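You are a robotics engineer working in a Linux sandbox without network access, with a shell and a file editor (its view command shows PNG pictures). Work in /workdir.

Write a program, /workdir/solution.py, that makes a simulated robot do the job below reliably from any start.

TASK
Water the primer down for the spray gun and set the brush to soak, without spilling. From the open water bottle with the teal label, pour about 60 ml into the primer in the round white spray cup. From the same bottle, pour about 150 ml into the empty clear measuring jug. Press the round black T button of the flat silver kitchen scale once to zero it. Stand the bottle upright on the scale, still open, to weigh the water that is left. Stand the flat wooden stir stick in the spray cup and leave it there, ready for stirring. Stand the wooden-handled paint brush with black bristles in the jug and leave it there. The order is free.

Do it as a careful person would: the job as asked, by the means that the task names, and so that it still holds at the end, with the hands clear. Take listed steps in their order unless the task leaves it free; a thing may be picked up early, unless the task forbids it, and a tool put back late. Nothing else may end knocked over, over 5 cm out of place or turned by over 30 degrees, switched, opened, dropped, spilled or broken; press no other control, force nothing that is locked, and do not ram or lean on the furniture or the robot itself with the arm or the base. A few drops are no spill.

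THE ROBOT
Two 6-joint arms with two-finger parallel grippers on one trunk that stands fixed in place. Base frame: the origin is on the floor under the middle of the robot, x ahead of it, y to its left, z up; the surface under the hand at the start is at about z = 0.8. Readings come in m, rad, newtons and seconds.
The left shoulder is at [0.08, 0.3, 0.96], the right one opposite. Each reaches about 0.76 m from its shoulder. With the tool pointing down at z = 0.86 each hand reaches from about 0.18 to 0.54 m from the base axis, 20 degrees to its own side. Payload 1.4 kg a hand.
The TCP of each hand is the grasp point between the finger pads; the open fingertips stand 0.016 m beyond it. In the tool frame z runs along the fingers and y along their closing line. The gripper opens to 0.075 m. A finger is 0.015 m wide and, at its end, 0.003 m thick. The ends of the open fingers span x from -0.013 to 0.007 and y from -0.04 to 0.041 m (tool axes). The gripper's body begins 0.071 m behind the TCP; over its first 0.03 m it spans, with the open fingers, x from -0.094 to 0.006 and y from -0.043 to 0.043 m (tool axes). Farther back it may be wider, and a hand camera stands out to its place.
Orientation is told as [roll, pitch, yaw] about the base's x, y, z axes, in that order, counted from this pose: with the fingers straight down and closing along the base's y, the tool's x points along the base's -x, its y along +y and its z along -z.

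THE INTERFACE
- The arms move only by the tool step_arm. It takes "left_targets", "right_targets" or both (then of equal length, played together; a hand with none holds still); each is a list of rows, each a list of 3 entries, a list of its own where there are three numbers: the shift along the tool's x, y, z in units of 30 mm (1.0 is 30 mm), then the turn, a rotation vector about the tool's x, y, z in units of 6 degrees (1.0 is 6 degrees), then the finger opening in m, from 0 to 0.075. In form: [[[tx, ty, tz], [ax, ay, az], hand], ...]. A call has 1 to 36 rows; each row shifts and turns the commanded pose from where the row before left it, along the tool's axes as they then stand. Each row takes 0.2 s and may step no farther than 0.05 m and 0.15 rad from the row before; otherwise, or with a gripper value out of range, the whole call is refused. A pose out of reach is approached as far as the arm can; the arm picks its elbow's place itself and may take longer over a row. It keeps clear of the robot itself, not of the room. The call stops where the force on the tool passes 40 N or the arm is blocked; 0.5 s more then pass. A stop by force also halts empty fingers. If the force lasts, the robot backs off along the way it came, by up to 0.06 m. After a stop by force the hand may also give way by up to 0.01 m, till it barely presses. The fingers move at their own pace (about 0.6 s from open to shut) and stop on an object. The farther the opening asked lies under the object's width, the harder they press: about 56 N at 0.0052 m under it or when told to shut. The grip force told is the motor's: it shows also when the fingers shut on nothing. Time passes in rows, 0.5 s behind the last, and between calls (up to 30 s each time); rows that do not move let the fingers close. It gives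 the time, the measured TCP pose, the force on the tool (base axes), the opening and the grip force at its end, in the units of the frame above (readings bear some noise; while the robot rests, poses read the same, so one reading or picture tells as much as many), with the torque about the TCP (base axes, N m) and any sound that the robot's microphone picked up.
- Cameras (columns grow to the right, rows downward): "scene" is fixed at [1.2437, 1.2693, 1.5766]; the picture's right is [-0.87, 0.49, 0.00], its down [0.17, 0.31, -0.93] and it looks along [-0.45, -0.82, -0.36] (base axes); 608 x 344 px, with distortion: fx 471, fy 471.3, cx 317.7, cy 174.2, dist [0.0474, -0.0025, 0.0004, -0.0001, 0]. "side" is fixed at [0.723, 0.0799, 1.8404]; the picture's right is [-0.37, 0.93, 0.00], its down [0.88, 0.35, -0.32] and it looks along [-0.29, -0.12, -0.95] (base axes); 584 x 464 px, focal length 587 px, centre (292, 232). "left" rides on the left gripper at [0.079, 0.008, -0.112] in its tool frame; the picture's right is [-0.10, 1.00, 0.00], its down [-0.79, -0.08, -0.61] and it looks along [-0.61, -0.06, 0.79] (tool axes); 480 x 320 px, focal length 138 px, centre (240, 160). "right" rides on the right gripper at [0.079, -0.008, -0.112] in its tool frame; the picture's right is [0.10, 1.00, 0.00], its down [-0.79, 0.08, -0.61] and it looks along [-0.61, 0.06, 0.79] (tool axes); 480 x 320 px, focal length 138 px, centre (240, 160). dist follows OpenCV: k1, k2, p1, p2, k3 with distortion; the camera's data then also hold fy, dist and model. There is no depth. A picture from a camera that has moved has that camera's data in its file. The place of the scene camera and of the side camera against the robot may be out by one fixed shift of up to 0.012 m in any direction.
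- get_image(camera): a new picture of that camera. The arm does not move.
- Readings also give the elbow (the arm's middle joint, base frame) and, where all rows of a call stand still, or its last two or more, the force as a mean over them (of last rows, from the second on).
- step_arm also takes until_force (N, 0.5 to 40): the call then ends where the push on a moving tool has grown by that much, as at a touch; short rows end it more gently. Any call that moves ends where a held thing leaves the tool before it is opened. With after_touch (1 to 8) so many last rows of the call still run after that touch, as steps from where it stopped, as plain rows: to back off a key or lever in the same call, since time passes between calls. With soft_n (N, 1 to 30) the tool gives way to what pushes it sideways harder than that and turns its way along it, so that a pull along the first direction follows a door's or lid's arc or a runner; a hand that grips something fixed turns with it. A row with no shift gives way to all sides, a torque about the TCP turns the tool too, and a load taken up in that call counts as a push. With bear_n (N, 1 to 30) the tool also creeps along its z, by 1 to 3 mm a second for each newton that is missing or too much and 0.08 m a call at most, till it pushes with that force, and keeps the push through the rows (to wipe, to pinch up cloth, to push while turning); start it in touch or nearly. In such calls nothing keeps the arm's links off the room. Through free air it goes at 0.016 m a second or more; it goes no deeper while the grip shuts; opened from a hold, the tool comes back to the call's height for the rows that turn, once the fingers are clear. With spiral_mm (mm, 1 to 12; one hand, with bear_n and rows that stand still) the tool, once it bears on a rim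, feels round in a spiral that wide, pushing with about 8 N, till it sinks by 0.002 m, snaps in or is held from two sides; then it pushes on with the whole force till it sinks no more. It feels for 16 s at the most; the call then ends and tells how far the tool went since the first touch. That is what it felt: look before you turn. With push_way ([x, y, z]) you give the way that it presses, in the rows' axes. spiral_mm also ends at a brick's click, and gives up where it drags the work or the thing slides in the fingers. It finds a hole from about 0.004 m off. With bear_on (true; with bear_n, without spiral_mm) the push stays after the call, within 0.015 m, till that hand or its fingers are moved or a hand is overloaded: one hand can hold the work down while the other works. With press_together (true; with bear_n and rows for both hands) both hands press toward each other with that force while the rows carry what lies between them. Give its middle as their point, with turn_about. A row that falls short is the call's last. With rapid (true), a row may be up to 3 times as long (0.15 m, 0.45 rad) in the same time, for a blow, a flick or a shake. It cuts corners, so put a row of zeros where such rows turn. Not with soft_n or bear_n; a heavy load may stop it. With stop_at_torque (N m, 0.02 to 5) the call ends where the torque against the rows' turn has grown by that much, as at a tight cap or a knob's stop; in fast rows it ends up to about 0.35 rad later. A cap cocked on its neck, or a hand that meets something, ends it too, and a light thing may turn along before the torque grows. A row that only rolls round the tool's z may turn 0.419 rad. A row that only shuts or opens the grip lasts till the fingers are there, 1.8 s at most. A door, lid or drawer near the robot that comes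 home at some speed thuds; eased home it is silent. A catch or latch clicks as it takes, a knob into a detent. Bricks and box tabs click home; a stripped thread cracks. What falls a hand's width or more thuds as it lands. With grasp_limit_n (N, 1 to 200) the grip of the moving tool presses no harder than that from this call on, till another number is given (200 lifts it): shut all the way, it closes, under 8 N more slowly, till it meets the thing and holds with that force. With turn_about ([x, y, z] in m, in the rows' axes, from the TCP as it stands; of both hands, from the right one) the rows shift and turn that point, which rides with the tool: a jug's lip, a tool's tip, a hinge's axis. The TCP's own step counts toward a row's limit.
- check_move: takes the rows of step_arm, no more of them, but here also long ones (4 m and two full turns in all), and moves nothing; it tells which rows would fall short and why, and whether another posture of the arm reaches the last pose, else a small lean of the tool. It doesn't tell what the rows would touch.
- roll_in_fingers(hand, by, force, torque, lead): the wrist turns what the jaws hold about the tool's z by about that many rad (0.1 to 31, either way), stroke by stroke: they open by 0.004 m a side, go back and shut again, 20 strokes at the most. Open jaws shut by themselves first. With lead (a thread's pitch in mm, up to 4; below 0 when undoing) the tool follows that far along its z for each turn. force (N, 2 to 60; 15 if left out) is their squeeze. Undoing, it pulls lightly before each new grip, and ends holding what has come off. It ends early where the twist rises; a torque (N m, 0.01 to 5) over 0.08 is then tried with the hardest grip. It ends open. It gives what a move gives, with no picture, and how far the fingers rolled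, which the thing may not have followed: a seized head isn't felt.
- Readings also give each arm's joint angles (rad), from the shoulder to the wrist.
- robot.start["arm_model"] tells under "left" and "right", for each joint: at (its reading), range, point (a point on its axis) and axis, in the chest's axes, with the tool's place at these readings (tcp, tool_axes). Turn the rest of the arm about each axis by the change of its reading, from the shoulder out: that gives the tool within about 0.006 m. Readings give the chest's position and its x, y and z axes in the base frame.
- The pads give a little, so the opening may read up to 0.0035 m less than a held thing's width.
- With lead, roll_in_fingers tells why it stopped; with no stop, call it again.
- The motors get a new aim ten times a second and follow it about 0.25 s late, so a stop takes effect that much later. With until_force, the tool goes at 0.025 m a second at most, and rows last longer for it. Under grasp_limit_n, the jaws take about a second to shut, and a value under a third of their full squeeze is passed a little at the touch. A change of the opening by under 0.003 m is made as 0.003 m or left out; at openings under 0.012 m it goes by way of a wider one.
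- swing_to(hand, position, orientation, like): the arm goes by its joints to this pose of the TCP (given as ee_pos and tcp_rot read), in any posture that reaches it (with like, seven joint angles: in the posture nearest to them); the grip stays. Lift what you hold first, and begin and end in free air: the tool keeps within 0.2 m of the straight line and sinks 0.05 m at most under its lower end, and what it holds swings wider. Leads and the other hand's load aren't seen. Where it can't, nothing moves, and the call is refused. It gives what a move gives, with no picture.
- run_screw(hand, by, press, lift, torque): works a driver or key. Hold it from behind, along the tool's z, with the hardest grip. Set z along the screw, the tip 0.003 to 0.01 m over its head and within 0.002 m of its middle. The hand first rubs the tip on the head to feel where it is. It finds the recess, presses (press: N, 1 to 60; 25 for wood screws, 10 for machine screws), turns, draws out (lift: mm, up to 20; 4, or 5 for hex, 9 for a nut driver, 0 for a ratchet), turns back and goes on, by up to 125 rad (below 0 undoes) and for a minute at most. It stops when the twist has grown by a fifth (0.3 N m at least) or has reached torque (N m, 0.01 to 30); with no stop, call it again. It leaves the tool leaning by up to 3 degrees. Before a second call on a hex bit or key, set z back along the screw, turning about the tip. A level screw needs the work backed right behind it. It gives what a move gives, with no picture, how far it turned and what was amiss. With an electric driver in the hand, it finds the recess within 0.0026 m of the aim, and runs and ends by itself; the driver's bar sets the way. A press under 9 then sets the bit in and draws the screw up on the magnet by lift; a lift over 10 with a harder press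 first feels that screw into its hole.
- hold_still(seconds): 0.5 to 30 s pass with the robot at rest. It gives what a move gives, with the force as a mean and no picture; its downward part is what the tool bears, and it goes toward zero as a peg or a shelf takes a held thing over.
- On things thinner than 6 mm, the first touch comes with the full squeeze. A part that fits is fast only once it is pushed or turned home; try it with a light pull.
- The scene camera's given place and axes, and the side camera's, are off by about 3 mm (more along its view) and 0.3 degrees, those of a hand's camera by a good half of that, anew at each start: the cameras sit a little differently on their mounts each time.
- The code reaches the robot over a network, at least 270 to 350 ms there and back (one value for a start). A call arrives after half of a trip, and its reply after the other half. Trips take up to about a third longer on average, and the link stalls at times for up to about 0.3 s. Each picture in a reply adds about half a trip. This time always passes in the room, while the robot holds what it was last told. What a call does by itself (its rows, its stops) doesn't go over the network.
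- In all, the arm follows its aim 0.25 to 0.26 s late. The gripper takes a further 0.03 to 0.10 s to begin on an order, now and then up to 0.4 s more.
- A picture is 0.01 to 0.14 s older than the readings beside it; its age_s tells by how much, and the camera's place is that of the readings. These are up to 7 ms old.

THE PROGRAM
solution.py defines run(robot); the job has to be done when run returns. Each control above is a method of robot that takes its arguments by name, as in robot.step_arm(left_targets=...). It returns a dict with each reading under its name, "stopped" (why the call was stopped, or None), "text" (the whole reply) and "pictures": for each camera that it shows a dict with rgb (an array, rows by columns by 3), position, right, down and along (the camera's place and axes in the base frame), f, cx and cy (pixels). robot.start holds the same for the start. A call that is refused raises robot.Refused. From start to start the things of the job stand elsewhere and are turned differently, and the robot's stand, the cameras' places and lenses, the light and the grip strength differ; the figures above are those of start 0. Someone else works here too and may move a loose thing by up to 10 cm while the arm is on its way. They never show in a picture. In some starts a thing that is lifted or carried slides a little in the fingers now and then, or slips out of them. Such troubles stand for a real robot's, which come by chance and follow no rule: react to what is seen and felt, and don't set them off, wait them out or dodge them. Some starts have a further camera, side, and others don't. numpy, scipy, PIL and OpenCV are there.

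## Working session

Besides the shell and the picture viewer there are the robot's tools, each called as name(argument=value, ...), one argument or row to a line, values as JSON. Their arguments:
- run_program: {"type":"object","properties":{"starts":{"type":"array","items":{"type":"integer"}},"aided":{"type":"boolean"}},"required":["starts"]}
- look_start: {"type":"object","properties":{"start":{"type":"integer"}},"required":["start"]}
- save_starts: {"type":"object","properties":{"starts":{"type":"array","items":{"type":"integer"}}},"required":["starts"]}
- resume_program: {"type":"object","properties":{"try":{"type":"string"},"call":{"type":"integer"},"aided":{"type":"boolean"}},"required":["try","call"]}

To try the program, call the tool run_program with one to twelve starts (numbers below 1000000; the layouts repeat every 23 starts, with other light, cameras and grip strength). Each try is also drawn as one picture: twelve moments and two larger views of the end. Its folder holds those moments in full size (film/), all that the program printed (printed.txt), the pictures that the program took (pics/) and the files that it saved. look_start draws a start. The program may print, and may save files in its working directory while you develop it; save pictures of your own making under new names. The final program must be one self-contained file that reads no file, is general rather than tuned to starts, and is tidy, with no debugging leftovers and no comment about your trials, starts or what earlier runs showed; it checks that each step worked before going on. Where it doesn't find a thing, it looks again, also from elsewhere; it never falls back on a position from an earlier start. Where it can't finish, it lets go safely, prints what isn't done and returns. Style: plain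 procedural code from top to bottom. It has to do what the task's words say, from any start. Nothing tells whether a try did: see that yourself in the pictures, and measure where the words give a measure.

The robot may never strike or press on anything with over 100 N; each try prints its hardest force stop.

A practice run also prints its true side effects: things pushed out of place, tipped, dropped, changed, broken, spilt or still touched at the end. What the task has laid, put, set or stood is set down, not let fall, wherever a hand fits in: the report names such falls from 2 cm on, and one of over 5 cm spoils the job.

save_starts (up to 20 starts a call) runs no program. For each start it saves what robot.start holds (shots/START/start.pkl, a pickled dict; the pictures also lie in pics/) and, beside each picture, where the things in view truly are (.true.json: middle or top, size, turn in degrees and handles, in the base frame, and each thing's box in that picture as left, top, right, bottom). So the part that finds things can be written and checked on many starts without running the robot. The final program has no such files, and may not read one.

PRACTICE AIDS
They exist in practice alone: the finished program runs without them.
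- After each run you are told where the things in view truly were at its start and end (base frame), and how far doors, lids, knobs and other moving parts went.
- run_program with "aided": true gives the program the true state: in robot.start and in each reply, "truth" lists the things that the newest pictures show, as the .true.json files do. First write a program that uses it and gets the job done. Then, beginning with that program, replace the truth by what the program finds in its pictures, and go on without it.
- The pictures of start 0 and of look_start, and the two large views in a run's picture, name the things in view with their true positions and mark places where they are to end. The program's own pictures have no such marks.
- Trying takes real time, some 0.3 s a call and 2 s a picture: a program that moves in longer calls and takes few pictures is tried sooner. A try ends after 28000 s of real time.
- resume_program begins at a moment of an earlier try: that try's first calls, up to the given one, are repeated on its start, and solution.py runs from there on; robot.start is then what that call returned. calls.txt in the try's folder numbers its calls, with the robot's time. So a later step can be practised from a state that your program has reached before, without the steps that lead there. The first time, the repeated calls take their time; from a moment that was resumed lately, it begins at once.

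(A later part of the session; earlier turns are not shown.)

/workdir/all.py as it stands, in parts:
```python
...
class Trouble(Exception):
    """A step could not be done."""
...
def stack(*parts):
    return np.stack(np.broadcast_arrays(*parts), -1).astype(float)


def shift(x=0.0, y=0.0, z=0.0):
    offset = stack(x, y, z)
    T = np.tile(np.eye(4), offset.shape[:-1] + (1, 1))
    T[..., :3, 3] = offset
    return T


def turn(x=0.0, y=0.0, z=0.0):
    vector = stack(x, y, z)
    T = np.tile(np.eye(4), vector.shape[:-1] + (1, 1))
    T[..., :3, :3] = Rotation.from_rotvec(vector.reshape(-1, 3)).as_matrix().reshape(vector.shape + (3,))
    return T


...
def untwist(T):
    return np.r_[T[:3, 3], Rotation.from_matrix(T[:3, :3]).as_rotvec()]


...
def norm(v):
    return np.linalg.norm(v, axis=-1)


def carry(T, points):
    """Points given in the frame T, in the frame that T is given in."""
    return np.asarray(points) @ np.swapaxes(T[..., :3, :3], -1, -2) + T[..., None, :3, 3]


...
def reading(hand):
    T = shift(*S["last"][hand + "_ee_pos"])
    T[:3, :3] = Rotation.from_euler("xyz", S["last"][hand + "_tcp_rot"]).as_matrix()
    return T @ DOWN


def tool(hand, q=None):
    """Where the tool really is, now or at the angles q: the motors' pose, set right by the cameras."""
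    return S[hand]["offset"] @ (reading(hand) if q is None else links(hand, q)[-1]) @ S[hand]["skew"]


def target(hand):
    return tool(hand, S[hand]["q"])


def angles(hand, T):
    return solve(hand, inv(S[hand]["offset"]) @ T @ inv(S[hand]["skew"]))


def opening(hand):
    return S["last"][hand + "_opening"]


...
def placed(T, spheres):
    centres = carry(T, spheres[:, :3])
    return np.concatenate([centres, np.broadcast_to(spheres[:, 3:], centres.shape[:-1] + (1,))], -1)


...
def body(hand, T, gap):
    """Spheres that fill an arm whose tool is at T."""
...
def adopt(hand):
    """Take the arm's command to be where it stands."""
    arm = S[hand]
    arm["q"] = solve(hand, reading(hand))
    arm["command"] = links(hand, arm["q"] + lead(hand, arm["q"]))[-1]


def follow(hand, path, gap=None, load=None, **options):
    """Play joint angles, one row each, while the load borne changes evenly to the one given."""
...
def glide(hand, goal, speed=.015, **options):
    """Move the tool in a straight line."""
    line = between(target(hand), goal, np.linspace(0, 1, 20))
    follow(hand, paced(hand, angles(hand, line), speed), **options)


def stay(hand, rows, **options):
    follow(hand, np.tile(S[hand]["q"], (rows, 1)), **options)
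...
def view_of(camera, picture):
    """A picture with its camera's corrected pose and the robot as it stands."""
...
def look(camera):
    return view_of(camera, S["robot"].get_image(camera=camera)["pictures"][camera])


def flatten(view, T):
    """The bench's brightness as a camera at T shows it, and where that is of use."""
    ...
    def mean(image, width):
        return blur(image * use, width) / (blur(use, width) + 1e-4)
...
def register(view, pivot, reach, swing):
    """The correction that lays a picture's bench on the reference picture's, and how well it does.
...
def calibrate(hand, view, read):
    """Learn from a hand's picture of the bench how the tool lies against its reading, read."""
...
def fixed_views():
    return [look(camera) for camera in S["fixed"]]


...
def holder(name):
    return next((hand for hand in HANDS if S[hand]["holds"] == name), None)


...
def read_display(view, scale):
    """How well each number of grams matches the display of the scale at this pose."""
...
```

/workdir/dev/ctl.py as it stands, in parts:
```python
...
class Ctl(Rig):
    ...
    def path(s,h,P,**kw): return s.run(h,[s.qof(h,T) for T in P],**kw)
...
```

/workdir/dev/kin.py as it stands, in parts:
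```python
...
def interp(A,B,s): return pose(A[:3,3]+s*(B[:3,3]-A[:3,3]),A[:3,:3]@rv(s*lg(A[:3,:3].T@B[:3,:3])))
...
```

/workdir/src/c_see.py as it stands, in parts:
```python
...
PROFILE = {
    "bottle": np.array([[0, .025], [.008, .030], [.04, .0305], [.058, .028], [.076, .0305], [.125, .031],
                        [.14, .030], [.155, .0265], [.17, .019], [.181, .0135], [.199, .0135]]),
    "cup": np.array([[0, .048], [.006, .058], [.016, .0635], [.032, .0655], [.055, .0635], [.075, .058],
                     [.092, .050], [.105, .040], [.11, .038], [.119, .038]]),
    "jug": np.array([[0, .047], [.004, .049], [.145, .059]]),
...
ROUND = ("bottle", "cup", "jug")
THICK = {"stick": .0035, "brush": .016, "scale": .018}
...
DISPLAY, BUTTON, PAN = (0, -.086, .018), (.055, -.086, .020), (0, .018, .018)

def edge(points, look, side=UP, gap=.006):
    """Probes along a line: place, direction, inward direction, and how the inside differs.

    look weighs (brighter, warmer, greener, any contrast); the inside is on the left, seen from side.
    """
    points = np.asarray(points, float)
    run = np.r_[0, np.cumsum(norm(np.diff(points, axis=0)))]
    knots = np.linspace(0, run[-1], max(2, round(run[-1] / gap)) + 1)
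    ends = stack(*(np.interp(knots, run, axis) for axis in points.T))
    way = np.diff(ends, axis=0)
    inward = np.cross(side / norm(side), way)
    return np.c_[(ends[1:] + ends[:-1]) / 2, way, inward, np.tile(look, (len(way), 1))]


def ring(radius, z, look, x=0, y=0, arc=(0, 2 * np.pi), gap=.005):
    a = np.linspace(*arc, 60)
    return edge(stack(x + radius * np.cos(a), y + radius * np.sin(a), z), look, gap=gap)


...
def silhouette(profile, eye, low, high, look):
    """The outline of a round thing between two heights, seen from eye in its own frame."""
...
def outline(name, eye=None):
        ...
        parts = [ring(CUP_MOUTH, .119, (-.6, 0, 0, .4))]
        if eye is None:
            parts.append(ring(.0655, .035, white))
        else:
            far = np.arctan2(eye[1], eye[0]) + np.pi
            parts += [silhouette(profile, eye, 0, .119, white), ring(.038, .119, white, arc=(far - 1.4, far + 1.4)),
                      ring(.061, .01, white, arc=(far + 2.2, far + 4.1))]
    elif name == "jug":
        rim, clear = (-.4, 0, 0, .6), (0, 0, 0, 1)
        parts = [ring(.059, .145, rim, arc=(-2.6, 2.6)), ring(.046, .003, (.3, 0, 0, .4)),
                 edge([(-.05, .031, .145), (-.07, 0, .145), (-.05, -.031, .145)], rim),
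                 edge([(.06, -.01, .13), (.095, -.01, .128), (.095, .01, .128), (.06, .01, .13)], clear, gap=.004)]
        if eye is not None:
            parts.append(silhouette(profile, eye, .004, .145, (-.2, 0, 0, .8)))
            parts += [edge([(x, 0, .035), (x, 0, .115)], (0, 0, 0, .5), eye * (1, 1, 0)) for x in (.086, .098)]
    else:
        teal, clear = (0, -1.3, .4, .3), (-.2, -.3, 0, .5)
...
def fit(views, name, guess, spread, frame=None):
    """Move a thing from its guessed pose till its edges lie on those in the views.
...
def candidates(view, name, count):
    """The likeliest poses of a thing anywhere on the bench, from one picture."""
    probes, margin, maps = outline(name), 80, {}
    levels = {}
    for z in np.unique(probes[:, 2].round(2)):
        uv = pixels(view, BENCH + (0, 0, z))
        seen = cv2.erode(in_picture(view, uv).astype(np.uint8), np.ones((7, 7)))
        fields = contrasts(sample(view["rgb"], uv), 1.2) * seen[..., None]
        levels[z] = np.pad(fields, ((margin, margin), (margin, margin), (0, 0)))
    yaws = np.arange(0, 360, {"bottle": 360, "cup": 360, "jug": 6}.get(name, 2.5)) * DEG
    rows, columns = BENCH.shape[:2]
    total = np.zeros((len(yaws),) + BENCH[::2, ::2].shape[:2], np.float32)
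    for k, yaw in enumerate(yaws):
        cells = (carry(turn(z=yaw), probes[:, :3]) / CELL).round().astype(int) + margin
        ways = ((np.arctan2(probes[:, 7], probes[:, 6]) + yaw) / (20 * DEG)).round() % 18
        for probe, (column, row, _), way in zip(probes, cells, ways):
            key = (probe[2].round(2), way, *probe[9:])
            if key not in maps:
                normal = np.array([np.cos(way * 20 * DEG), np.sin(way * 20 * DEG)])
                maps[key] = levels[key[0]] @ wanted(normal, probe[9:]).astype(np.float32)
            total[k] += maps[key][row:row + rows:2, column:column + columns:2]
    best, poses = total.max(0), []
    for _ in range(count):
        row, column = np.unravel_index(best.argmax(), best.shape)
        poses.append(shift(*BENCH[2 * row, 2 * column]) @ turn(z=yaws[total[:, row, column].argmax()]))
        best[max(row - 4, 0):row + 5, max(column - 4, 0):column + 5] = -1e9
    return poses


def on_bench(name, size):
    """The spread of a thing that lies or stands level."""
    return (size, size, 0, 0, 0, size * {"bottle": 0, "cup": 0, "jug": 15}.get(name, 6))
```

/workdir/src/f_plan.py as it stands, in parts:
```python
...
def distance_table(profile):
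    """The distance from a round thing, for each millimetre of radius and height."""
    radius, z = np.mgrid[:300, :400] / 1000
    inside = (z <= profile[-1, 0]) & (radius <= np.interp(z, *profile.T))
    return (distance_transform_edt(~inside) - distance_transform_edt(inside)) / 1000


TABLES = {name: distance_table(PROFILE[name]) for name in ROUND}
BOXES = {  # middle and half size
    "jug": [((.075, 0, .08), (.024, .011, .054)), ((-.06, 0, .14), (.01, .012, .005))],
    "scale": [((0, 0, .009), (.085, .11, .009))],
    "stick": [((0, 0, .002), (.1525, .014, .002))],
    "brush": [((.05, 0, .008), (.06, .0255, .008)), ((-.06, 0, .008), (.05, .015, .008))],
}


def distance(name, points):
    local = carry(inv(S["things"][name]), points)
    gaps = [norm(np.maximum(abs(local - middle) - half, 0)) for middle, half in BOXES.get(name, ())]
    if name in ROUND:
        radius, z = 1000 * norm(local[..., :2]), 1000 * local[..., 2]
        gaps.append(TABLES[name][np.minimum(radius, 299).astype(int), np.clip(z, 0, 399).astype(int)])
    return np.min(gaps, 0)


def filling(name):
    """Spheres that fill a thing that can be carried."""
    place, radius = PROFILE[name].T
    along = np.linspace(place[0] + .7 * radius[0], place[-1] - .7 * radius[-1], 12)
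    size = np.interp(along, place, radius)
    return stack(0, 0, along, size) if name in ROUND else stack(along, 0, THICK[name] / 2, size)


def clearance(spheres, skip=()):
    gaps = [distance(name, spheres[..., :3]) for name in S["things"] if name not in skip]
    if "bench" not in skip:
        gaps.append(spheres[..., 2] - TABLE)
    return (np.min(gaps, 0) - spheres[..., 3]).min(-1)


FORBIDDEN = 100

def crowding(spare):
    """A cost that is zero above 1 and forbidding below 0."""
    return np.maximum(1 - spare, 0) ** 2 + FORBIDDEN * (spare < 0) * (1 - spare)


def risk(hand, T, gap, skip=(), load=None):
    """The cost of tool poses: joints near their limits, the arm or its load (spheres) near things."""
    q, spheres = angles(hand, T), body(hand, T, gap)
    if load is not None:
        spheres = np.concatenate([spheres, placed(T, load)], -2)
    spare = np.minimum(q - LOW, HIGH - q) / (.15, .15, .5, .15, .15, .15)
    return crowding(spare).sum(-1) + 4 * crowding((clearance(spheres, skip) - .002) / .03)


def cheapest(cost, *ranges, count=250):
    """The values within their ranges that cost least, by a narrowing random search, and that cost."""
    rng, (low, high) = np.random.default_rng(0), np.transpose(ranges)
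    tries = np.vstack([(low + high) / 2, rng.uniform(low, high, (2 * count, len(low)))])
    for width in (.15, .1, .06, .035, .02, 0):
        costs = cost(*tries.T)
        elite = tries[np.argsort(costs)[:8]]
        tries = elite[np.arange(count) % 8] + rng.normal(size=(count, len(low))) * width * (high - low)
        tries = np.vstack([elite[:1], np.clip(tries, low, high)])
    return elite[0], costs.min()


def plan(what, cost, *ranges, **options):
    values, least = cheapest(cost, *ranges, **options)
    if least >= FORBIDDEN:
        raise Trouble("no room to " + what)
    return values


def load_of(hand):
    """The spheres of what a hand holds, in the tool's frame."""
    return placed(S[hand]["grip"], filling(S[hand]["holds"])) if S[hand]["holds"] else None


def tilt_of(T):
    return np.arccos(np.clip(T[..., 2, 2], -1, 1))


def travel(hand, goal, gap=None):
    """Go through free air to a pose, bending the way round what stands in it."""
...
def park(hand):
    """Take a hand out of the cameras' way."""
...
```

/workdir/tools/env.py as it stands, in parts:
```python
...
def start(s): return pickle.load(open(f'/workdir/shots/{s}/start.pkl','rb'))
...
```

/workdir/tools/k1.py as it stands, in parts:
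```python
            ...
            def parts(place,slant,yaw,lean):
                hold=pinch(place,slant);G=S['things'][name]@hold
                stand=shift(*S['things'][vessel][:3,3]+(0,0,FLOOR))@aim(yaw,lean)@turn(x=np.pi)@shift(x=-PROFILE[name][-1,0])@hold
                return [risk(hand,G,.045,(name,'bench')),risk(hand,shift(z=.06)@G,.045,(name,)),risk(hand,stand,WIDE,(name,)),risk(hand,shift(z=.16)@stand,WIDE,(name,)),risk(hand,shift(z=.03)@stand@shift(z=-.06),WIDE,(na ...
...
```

```bash
cd /workdir && python - <<'EOF'
s=open('src/c_see.py').read()
a=s.index("        rim, clear = (-.4");b=s.index("    else:\n        teal")
s=s[:a]+"""        parts = [ring(.059, .145, (-.5, 0, 0, .5)), ring(.046, .003, (.3, 0, 0, .4))]
        if eye is not None:
            parts.append(silhouette(profile, eye, .004, .145, (-.2, 0, 0, .8)))
"""+s[b:]
s=s.replace("""np.arange(0, 360, {"bottle": 360, "cup": 360, "jug": 6}.get(name, 2.5)) * DEG""","""np.zeros(1) if name in ROUND else np.arange(0, 360, 2.5) * DEG""")
s=s.replace("""size * {"bottle": 0, "cup": 0, "jug": 15}.get(name, 6))""","""0 if name in ROUND else 6 * size)""")
s=s.replace("side / norm(side)","side").replace("def edge(points, look, side=UP, gap=.006):","def edge(points, look, gap=.006):").replace("np.cross(side, way)","np.cross(UP, way)").replace("the inside is on the left, seen from side.","seen from above, the inside is on the left.")
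open('src/c_see.py','w').write(s)
s=open('src/f_plan.py').read()
a=s.index("TABLES = {");b=s.index("def filling")
s=s[:a]+'''TABLES = {name: distance_table(PROFILE[name]) for name in ROUND}
COLLAR = distance_table(np.array([[.135, .098], [.137, .07], [.145, .07]]))  # where the jug's handle may be
HALF = {"scale": (.085, .11), "stick": (.1525, .014), "brush": (.11, .0255)}


def room(name, spheres, table=None):
    """How far the nearest of some spheres stays from a thing."""
    x, y, z = np.moveaxis(carry(inv(S["things"][name]), spheres[..., :3]), -1, 0)
    if name in ROUND:
        table = TABLES[name] if table is None else table
        gaps = table[np.minimum(1000 * np.hypot(x, y), 299).astype(int), np.clip(1000 * z, 0, 399).astype(int)]
    else:
        middle = THICK[name] / 2
        gaps = norm(np.maximum(stack(abs(x) - HALF[name][0], abs(y) - HALF[name][1], abs(z - middle) - middle), 0))
    return (gaps - spheres[..., 3]).min(-1)


'''+s[b:]
a=s.index("def clearance");b=s.index("FORBIDDEN = ")
s=s[:a]+s[b:]
a=s.index("def risk");b=s.index("def cheapest")
s=s[:a]+'''def nearness(spheres, skip):
    """The cost of spheres that come near the bench or the things on it, other than those in skip."""
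    gaps = [room(name, spheres) for name in S["things"] if name not in skip]
    if "bench" not in skip:
        gaps.append((spheres[..., 2] - spheres[..., 3]).min(-1) - TABLE)
    cost = 4 * crowding((np.array(gaps) - .002) / .03).sum(0)
    if "jug" in S["things"] and "jug" not in skip:
        cost = cost + 2 * np.maximum(1 - room("jug", spheres, COLLAR) / .02, 0) ** 2
    return cost


def risk(hand, T, gap, skip=(), load=None):
    """The cost of tool poses: joints near their limits, the arm or its load (spheres) near things."""
    q, spheres = angles(hand, T), body(hand, T, gap)
    if load is not None:
        spheres = np.concatenate([spheres, placed(T, load)], -2)
    spare = np.minimum(q - LOW, HIGH - q) / (.15, .15, .5, .15, .15, .15)
    return crowding(spare).sum(-1) + nearness(spheres, skip)


'''+s[b:]
open('src/f_plan.py','w').write(s)
EOF
cat > src/g_task.py <<'EOF'


# ---------------------------------------------------------------- looking before acting

CLOSE = {"bottle": .25, "scale": .4, "stick": .4, "brush": .35}  # least match in a hand's picture


def arrive(hand, pose, gap=None):
    """Go to a pose in free air, and make sure that nothing was moved meanwhile."""
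    travel(hand, pose, gap)
    views = fixed_views()
    moved = survey(views)
    if moved:
        raise Trouble(f"the {moved[0]} has been moved")
    return views


def sight(hand, name):
    """Take a thing's place from the camera of the hand that is about to touch it."""
    view, known = look(hand), S["things"][name]
    if name == "bottle":
        middle = known @ shift(z=.1)
        pose, match, _ = fit([view], name, known, (.006, .006, .004, .025, .025, 0), middle)
        pose = shift(*(pose @ shift(z=.1))[:3, 3] - middle[:3, 3]) @ known
    else:
        calibrate(hand, view, reading(hand))
        pose, match, _ = fit([view], name, known, on_bench(name, .004))
    if match < CLOSE[name]:
        raise Trouble(f"the {name} is not where it was")
    S["things"][name] = pose


def check_hold(hand):
    """Make sure that the hand still has its thing, and see how that lies in the fingers now."""
    arm = S[hand]
    name, T = arm["holds"], tool(hand)
    match = 0
    if opening(hand) > .012:
        spread = (.005, .001, .003, 0, .07, 0) if name == "bottle" else (.006, .002, .003, .06, .08, .04)
        frame = T if name == "bottle" else T @ shift(z=TIP)
        pose, match, _ = fit([look(hand)], name, T @ arm["grip"], spread, frame)
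    if match < CLOSE[name] and opening(hand) < arm["width"] - .004:
        arm.update(holds=None, load=0.0)
        raise Trouble(f"the {name} has slipped out")
    if match >= CLOSE[name]:
        arm["grip"] = inv(T) @ pose


def shut(hand, name, force, widths):
    """Close the fingers on a thing and make sure that they have it."""
    stay(hand, 1, gap=0, grasp_limit_n=force)
    if not widths[0] < opening(hand) < widths[1]:
        stay(hand, 1, gap=WIDE)
        raise Trouble(f"the fingers missed the {name}")
    S[hand].update(holds=name, grip=inv(tool(hand)) @ S["things"][name], width=opening(hand))


def let_go(hand, gap):
    arm = S[hand]
    stay(hand, 5, load=0.0)
    S["things"][arm["holds"]] = tool(hand) @ arm["grip"]
    stay(hand, 1, gap=gap)
    arm["holds"] = None


# ---------------------------------------------------------------- the scale

def zero_scale():
    hand = "left"

    def touch(yaw, pitch):
        button = carry(S["things"]["scale"], [BUTTON])[0]
        return shift(*button) @ aim(yaw, pitch) @ shift(x=-.004, z=-TIP)

    def cost(yaw, pitch):
        T = touch(yaw, pitch)
        return risk(hand, T, 0, ("scale", "bench")) + risk(hand, shift(z=.07) @ T, 0) + .1 * yaw ** 2

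    way = plan("press the button", cost, (-1.5, 1.5), (1.3, 1.42))
    arrive(hand, shift(z=.07) @ touch(*way), 0)
    for height in (.025, .008):
        sight(hand, "scale")
        glide(hand, shift(z=height) @ touch(*way))
    look(hand)
    for depth in (.004, .001, -.002, -.005, -.008, -.012, -.016):
        glide(hand, shift(z=depth) @ touch(*way))
        if "click" in S["last"]["text"] or "beep" in S["last"]["text"]:
            break
    look(hand)
    glide(hand, shift(z=.06) @ touch(*way))
    look(hand)


def read_scale():
    """The grams that the scale shows, seen from close above."""
    hand = "left"

    def pose(yaw, pitch, distance):
        display = carry(S["things"]["scale"], [DISPLAY])[0]
        return shift(*display) @ aim(yaw, pitch) @ turn(y=-.1) @ shift(z=-distance) @ turn(y=.1) @ shift(-.079, 0, .112)

    def cost(yaw, pitch, distance):
        return risk(hand, pose(yaw, pitch, distance), S[hand]["gap"]) + 40 * distance - pitch + .1 * yaw ** 2

    travel(hand, pose(*plan("see the display", cost, (-1.7, 1.7), (.9, 1.57), (.14, .25))))
    view = look(hand)
    scale, match, _ = fit([view], "scale", S["things"]["scale"], (.006, .006, .004, .025, .025, .04), tool(hand))
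    matches = read_display(view, scale)
    return int(matches.argmax())


# ---------------------------------------------------------------- the bottle

def take_bottle():
    hand = "left"
    on_scale = S["things"]["bottle"][2, 3] > TABLE + .009

    def grasp(yaw, pitch, height):
        foot = S["things"]["bottle"][:3, 3]
        return shift(foot[0], foot[1], foot[2] + height) @ aim(yaw, pitch) @ shift(z=.006)

    def cost(*way):
        T = grasp(*way)
        return (risk(hand, T, WIDE, ("bottle",)) + risk(hand, shift(z=.06) @ T, WIDE, ("bottle",))
                + risk(hand, T @ shift(z=-.06), WIDE, ("bottle",)) + risk(hand, shift(z=.03) @ T @ shift(z=-.11), WIDE))

    ranges = ((.22, .22), (.09, .09)) if on_scale else ((0, .28), (.085, .12))
    way = plan("take the bottle", cost, (-1.4, 1.2), *ranges)
    arrive(hand, shift(z=.03) @ grasp(*way) @ shift(z=-.11), WIDE)
    sight(hand, "bottle")
    glide(hand, grasp(*way) @ shift(z=-.06))
    sight(hand, "bottle")
    glide(hand, grasp(*way))
    S["things"]["bottle"] = shift(*S["things"]["bottle"][:3, 3]) @ turn(z=way[0])
    shut(hand, "bottle", 12, (.048, .066))
    stay(hand, 5, load=.0098 * S.get("grams", 360))
    glide(hand, shift(z=.06) @ target(hand))
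    check_hold(hand)


def stand_bottle():
    """Stand the held bottle on the scale's pan and draw the hand back."""
    hand, arm = "left", S["left"]

    def stand(yaw):
        return shift(*carry(S["things"]["scale"], [PAN])[0]) @ turn(z=yaw) @ inv(arm["grip"])

    def cost(yaw):
        T, skip = stand(yaw), ("bottle",)
        return (risk(hand, T, WIDE, skip) + risk(hand, T @ shift(z=-.08), WIDE, skip)
                + risk(hand, shift(z=.045) @ T, WIDE, skip, load_of(hand)))

    yaw, = plan("stand the bottle on the scale", cost, (-1.4, 1.2))
    arrive(hand, shift(z=.045) @ stand(yaw))
    check_hold(hand)
    glide(hand, shift(z=-.002) @ stand(yaw), .008)
    let_go(hand, WIDE)
    foot = S["things"]["bottle"][:3, 3]
    S["things"]["bottle"] = shift(foot[0], foot[1], TABLE + PAN[2])
    glide(hand, target(hand) @ shift(z=-.08))


LIP, MOUTH, EMPTY = .011, .199, 20  # the opening's radius and height, and the bare bottle's grams


def capacity(tilt):
    """The millilitres that stay in the bottle at a tilt."""
    z = np.arange(.0015, MOUTH, .001)
    radius = np.interp(z, *PROFILE["bottle"].T) - .0008
    level = np.clip((LIP - (MOUTH - z) / np.tan(tilt)) / radius, -1, 1)
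    return (radius ** 2 * (np.arccos(level) - level * np.sqrt(1 - level ** 2))).sum() * 1000


def tilt_for(volume):
    tilts = np.arange(100, 20, -.5) * DEG
    return np.interp(volume, [capacity(tilt) for tilt in tilts], tilts)


def pour(vessel, first, last):
    """Tip the held bottle over a vessel, from the tilt first to the tilt last, and back."""
    hand, arm = "left", S["left"]

    def tipped(tilt, toward, spin, height, rise):
        lip = shift(z=PROFILE[vessel][-1, 0] + height + rise * (last - tilt)) @ turn(z=toward) @ shift(x=-.008)
        bottle = lip @ turn(y=tilt) @ shift(x=-LIP, z=-MOUTH) @ turn(z=np.pi / 2 + spin)
        return shift(*S["things"][vessel][:3, 3]) @ bottle @ inv(arm["grip"])

    def cost(toward, spin, height, rise):
        T = tipped(np.linspace(first, last, 4)[:, None], toward, spin, height, rise)
        return risk(hand, T, .056, ("bottle",), load_of(hand)).mean(0) + 60 * height + 10 * rise + 3 * spin ** 2

    way = plan("pour", cost, (-2.9, -.8), (-.7, .1), (.03, .1), (0, .15))
    views = arrive(hand, tipped(first, *way))
    check_hold(hand)
    glide(hand, tipped(first, *way))
    tilts = np.linspace(first, last, 20)
    follow(hand, angles(hand, tipped(tilts[1:], *way)))
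    look("scene")
    S["last"] = S["robot"].hold_still(seconds=8)
    look("scene"), look("side"), look(hand)
    follow(hand, angles(hand, tipped(tilts[-2::-2], *way)))


def share_water():
    while True:
        if not holder("bottle"):
            take_bottle()
        stand_bottle()
        grams = read_scale()
        if S.get("pouring"):
            S["poured"][S["pouring"]] += S["grams"] - grams
        S["grams"], S["pouring"] = grams, None
        if not S["script"]:
            return
        vessel, amount = S["script"].pop(0)
        take_bottle()
        if "base" not in S:
            S["base"] = grams - EMPTY
        S["pouring"] = vessel
        pour(vessel, tilt_for(grams - EMPTY) - 15 * DEG, tilt_for(S["base"] - amount))


# ---------------------------------------------------------------- the stick and the brush

def pinch(place, slant):
    """The tool in the frame of a flat thing, with its camera towards the working end."""
    return shift(x=place) @ turn(x=np.pi) @ turn(y=slant) @ shift(z=-TIP)


def gap_for(name, place):
    return 2 * max(np.interp(place + np.array([-.01, 0, .01]), *PROFILE[name].T)) + .016


def standing(name, vessel, yaw, lean):
    """A flat thing on its working end in a vessel, leaning towards yaw."""
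    floor = shift(*S["things"][vessel][:3, 3] + .004 * UP) @ turn(z=yaw) @ shift(x=-.004)
    return floor @ aim(0, lean) @ turn(x=np.pi) @ shift(x=-HALF[name][0], z=-THICK[name] / 2)


def pick_cost(hand, name, lying, place, slant):
    T, gap = lying @ pinch(place, slant), gap_for(name, np.mean(place))
    return risk(hand, T, gap, (name, "bench")) + risk(hand, T @ shift(z=-.05), gap, (name,))


def stand_cost(hand, name, vessel, hold, yaw, lean):
    T = standing(name, vessel, yaw, lean) @ hold
    return sum(risk(hand, pose, WIDE, (name,))
               for pose in (T, shift(z=PROFILE[vessel][-1, 0] + .03) @ T, shift(z=.03) @ T @ shift(z=-.06)))


def pick(hand, name, place, slant):
    """Take a flat thing off the bench by its edges."""
    def above(height):
        return S["things"][name] @ pinch(place, slant) @ shift(z=-height)

    gap = gap_for(name, place)
    arrive(hand, shift(z=.03) @ above(.05), gap)
    sight(hand, name)
    glide(hand, above(.03))
    sight(hand, name)
    glide(hand, above(-.004), .01)
    shut(hand, name, 40, (gap - .028, gap - .008))
    glide(hand, target(hand) @ shift(z=-.05), .01)
    check_hold(hand)


PLACES = {"stick": (-.12, 0), "brush": (-.085, -.065)}
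SLANTS = {"stick": (-.08, .08), "brush": (-.1, .35)}
LEANS = {"stick": (.05, .14), "brush": (.1, .25)}


def turn_brush(hand):
    """Lay the brush so that the hand has room at its handle."""
    name, place = "brush", .033

    def laid(yaw, forward, aside):
        return shift(forward, aside) @ S["things"][name] @ shift(x=place) @ turn(z=yaw) @ shift(x=-place)

    def cost(slant, *move):
        lying = laid(*move)
        return (pick_cost(hand, name, S["things"][name], place, slant) + pick_cost(hand, name, lying, place, slant)
                + pick_cost(hand, name, lying, -.078, .2) + nearness(placed(lying, filling(name)), (name, "bench"))
                + slant ** 2 + move[0] ** 2 + 100 * (move[1] ** 2 + move[2] ** 2))

    slant, *move = plan("turn the brush", cost, (-.45, .1), (-1, 1), (0, .05), (-.08, .08))
    pick(hand, name, place, slant)
    down = laid(*move) @ inv(S[hand]["grip"])
    glide(hand, down @ shift(z=-.04))
    glide(hand, shift(z=-.003) @ down, .01)
    let_go(hand, gap_for(name, place))
    S["things"][name] = laid(0, 0, 0)
    glide(hand, target(hand) @ shift(z=-.06))


def stand_in(name, vessel):
    """Stand a flat thing in a vessel, working end down."""
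    def choose():
        options = []
        for hand in HANDS:
            def cost(place, slant, yaw, lean):
                return (pick_cost(hand, name, S["things"][name], place, slant) + slant ** 2 + 30 * place ** 2
                        + stand_cost(hand, name, vessel, pinch(place, slant), yaw, lean))
            way, least = cheapest(cost, PLACES[name], SLANTS[name], (-1.5, 1.5), LEANS[name])
            options.append((least, hand, way[0], way[1]))
        return min(options)

    if not holder(name):
        least, hand, place, slant = choose()
        if name == "brush" and least > 2:
            turn_brush("right")
            least, hand, place, slant = choose()
        if least >= FORBIDDEN:
            raise Trouble(f"no room to take the {name}")
        pick(hand, name, place, slant)
    hand = holder(name)
    arm, depth = S[hand], PROFILE[vessel][-1, 0]
    way = plan(f"stand the {name}", lambda yaw, lean: stand_cost(hand, name, vessel, inv(arm["grip"]), yaw, lean),
               (-1.5, 1.5), LEANS[name])

    def inside(height):
        return shift(z=height) @ standing(name, vessel, *way) @ inv(arm["grip"])

    views = arrive(hand, inside(depth + .03))
    check_hold(hand)
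    fit(views, name, tool(hand) @ arm["grip"], (.004, .004, .004, .025, .025, .025), tool(hand))
    glide(hand, inside(depth + .02))
    glide(hand, inside(-.006), .01)
    fixed_views()
    let_go(hand, WIDE)
    glide(hand, shift(z=.03) @ target(hand) @ shift(z=-.06))
    S["done"].add(name)
    park(hand)
    fixed_views()


# ---------------------------------------------------------------- the job

def begin(robot):
    """Take the hands out of the way, set the cameras right and find the things."""
    cameras = [camera for camera in ("side", "scene") if camera in robot.start["pictures"]]
    S.clear()
    S.update(robot=robot, last=robot.start, fixed=dict.fromkeys(cameras, np.eye(4)), things={}, done=set(),
             poured={"jug": 0, "cup": 0}, script=[("jug", 70), ("jug", 150), ("cup", 180), ("cup", 210)])
    for hand in HANDS:
        S[hand] = dict(offset=np.eye(4), skew=np.eye(4), sure=False, way=np.zeros(6), gap=WIDE,
                       holds=None, grip=np.eye(4), load=0.0)
        adopt(hand)
    first = {hand: (view_of(hand, robot.start["pictures"][hand]), reading(hand)) for hand in HANDS}
    for hand in HANDS:
        glide(hand, shift(z=.1) @ target(hand), .03)
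        park(hand)
    views = fixed_views()
    S["bench"] = flatten(views[0], views[0]["T"])
    for camera, view in zip(cameras[1:], views[1:]):
        correction, match = register(view, view["T"][:3, 3], .008, .006)
        if match > .17:
            S["fixed"][camera], view["T"] = correction, correction @ view["T"]
    for hand in HANDS:
        calibrate(hand, *first[hand])
    survey(views)


def run(robot):
    begin(robot)
    zero_scale()
    share_water()
    park("left")
    stand_in("brush", "jug")
    stand_in("stick", "cup")
EOF
cat > dev/tail.py <<'EOF'


# ================= development logging only =================
import pickle as _pk, os as _os, time as _time, traceback as _tb, copy as _copy
_NAME={'bottle':'water bottle','cup':'spray cup','jug':'measuring jug','scale':'kitchen scale','stick':'stir stick','brush':'paint brush'}
_L=[];_TR={};_O=open('out.txt','w');_T0=_time.time();_D=[0]
np.set_printoptions(linewidth=200,suppress=True,precision=3)
def _say(*a): print(' '*_D[0]+' '.join(str(x) for x in a),file=_O,flush=True)
def _snap(): return _copy.deepcopy({k:v for k,v in S.items() if k not in('robot','bench','last')})
class _Robot:
    Refused=Exception
    def __init__(s,r):
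        s.r=r;s.Refused=r.Refused;s.start=r.start
        if _os.path.exists('/workdir/dev/noside'): s.start={**r.start,'pictures':{k:v for k,v in r.start['pictures'].items() if k!='side'}}
        s.note('start',{},r.start)
    def note(s,k,kw,r):
        for t in r.get('truth',[]): _TR[t['name']]=t
        _L.append({**r,'tag':k,'kw':{a:b for a,b in kw.items() if 'targets' not in a},'S':_snap(),'read':{a:b for a,b in S.get('last',r).items() if a not in('pictures','truth')},'tr':dict(_TR)})
        x=[l for l in r['text'].split('\n') if l and not l.startswith(('t:','left_','right_','chest','left joints allow','right joints allow','taken'))]
        if x and k!='start': _say('!',len(_L)-1,x)
        return r
    def __getattr__(s,k): return lambda **kw:s.note(k,kw,getattr(s.r,k)(**kw))
def _mm(v): return (np.asarray(v)*1e3).round().astype(int)
def _wrap(name,after=None,indent=False):
    f=globals()[name]
    def g(*a,**k):
        if indent: _say(f'> {name}',*[x if isinstance(x,str) else round(x,3) for x in a if isinstance(x,(str,float))],f'#{len(_L)} t={S.get("last",{}).get("t")} real={_time.time()-_T0:.0f}');_D[0]+=1
        try: r=f(*a,**k)
        except Trouble as e:
            if indent: _say('TROUBLE',e)
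            raise
        finally:
            if indent: _D[0]-=1
        if after: after(r,*a,**k)
        return r
    globals()[name]=g
def _cen(name,P): return carry(P,[(0,0,{'bottle':.1,'cup':.06,'jug':.073}.get(name) or THICK[name]/2)])[0]
def _fit(r,views,name,guess,spread,frame=None):
    if _Q: _Q[-1].append((name,r));return
    o=f'fit {name} {"+".join(str(v["cam"]) for v in views)} q={r[1]:.2f} w={r[2]:.0f} moved {_mm(_cen(name,r[0])-_cen(name,guess))} {(untwist(inv(guess)@r[0])[3:]/DEG).round(1)}'
    t=_TR.get(_NAME[name])
    if t: o+=f' | vs truth {_mm(_cen(name,r[0])-t["centre"])} tilt {tilt_of(r[0])/DEG:.1f}/{t["tilt"]}'
    _say(o)
_Q=[]
_wrap('fit',_fit)
_survey=survey
def survey(views):
    _Q.append([])
    try: r=_survey(views)
    finally: F=_Q.pop()
    o='survey'
    for n in SURE:
        f=[x[1] for x in F if x[0]==n]
        if f:
            o+=f' {n[:3]} {f[0][1]:.2f}/{f[0][2]:.0f}'+(f'>{max(x[1] for x in f):.2f}' if len(f)>1 else '')
            t=_TR.get(_NAME[n])
            if t and n in S['things'] and n!='jug': o+=str(_mm(_cen(n,S['things'][n])-t['centre'])[:2])
    _say(o,r or '');return r
def _v(r,camera,picture): r['cam']=f'{camera}{len(_L)-1}'
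_wrap('view_of',_v)
_wrap('calibrate',lambda r,h,*a:_say('cal',h,r,_mm(S[h]['offset'][:3,3]),(untwist(S[h]['skew'])[3:]/DEG).round(1),f'q={_R[0]:.2f}'))
_R=[0]
_wrap('register',lambda r,*a:_R.__setitem__(0,r[1]))
_wrap('cheapest',lambda r,*a,**k:_say('plan',r[0].round(3) if len(r[0])<9 else 'bent',f'cost {r[1]:.2f}'))
def _fol(r,h,path,*a,**k):
    e=tool(h)@inv(target(h))
    _say(f'  {h[0]} #{len(_L)-1} n={len(path)} at',target(h)[:3,3].round(3),'err',_mm(tool(h)[:3,3]-target(h)[:3,3]),(untwist(e)[3:]/DEG).round(1),'op',opening(h),S['last'][h+'_gripper_force'],'F',S['last'][h+'_contact_force'])
_wrap('follow',_fol)
_wrap('read_display',lambda r,*a:_say('display',[(int(i),round(float(r[i]),3)) for i in np.argsort(-r)[:4]]))
for _n in ('begin','zero_scale','read_scale','take_bottle','stand_bottle','pour','pick','turn_brush','stand_in','park','recover','seek'):
    if _n in globals(): _wrap(_n,indent=_n!='seek')
_run=run
def run(robot):
    try: _run(_Robot(robot))
    except Exception: _say(_tb.format_exc());print(_tb.format_exc()[-300:])
    finally:
        _say('END',S.get('poured'),S.get('grams'),'t',S['last']['t'],'real',round(_time.time()-_T0),'calls',len(_L));print(S.get('poured'),S.get('grams'))
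        _pk.dump(_L,open('log.pkl','wb'))
EOF
cat > mk.sh <<'EOF'
#!/bin/sh
cd /workdir
if [ "$1" = final ]; then cat src/*.py > solution.py; else cat src/*.py dev/tail.py > solution.py; fi
python -m py_compile solution.py && wc -l solution.py
EOF
chmod +x mk.sh; ./mk.sh
```

```text
1230 solution.py
```

run_program(
  starts=[1],
  aided=true,
)

```text
start 1: the program ran to its end; ended at 442 s after 188 calls; force stops 0; side effects: none; picture: runs/010_start1/film.png
truly, at the start (base frame, m): kitchen scale tare button middle [0.454, 0.225, 0.819], slid to -0.0 (shut 0.0, open 0.002); water bottle middle [0.723, 0.149, 0.9], turned 26.0 degrees; spray cup middle [0.577, 0.085, 0.86], turned 79.0 degrees; measuring jug middle [0.57, -0.125, 0.872], turned -90.0 degrees; kitchen scale pan top [0.558, 0.28, 0.818], turned -90.0 degrees; stir stick middle [0.388, 0.124, 0.802], turned 92.0 degrees; paint brush middle [0.419, -0.215, 0.808], turned -180.0 degrees; water bottle cap middle [0.41, 0.32, 0.805], turned -90.0 degrees; kitchen scale middle [0.54, 0.28, 0.809], turned -90.0 degrees
truly, at the end (base frame, m): kitchen scale tare button middle [0.454, 0.225, 0.819], slid to -0.0 (shut 0.0, open 0.002); water bottle middle [0.559, 0.292, 0.917], turned 59.0 degrees; spray cup middle [0.577, 0.085, 0.86], turned 79.0 degrees; measuring jug middle [0.57, -0.125, 0.872], turned -90.0 degrees; kitchen scale pan top [0.558, 0.28, 0.818], turned -90.0 degrees; stir stick middle [0.388, 0.124, 0.802], turned 92.0 degrees; paint brush middle [0.419, -0.215, 0.808], turned -180.0 degrees; water bottle cap middle [0.41, 0.32, 0.805], turned -90.0 degrees; kitchen scale middle [0.54, 0.28, 0.809], turned -90.0 degrees
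truly, parts that move: kitchen scale tare button slides from 0 (shut) to 2 (open) mm: -0 at the start, -0 to 1.1 on the way, -0 at the end
           ~^^^^^^^^
  File "solution.py", line 1040, in pick
    arrive(hand, shift(z=.03) @ above(.05), gap)
    ~~~~~~^^^^^^^^^^^^^^^^^^^^^^^^^^^^^^^^^^^^^^
  File "solution.py", line 797, in arrive
    raise Trouble(f"the {moved[0]} has been moved")
<run_path>.Trouble: the bottle has been moved

{'jug': 124, 'cup': 68} 154
```

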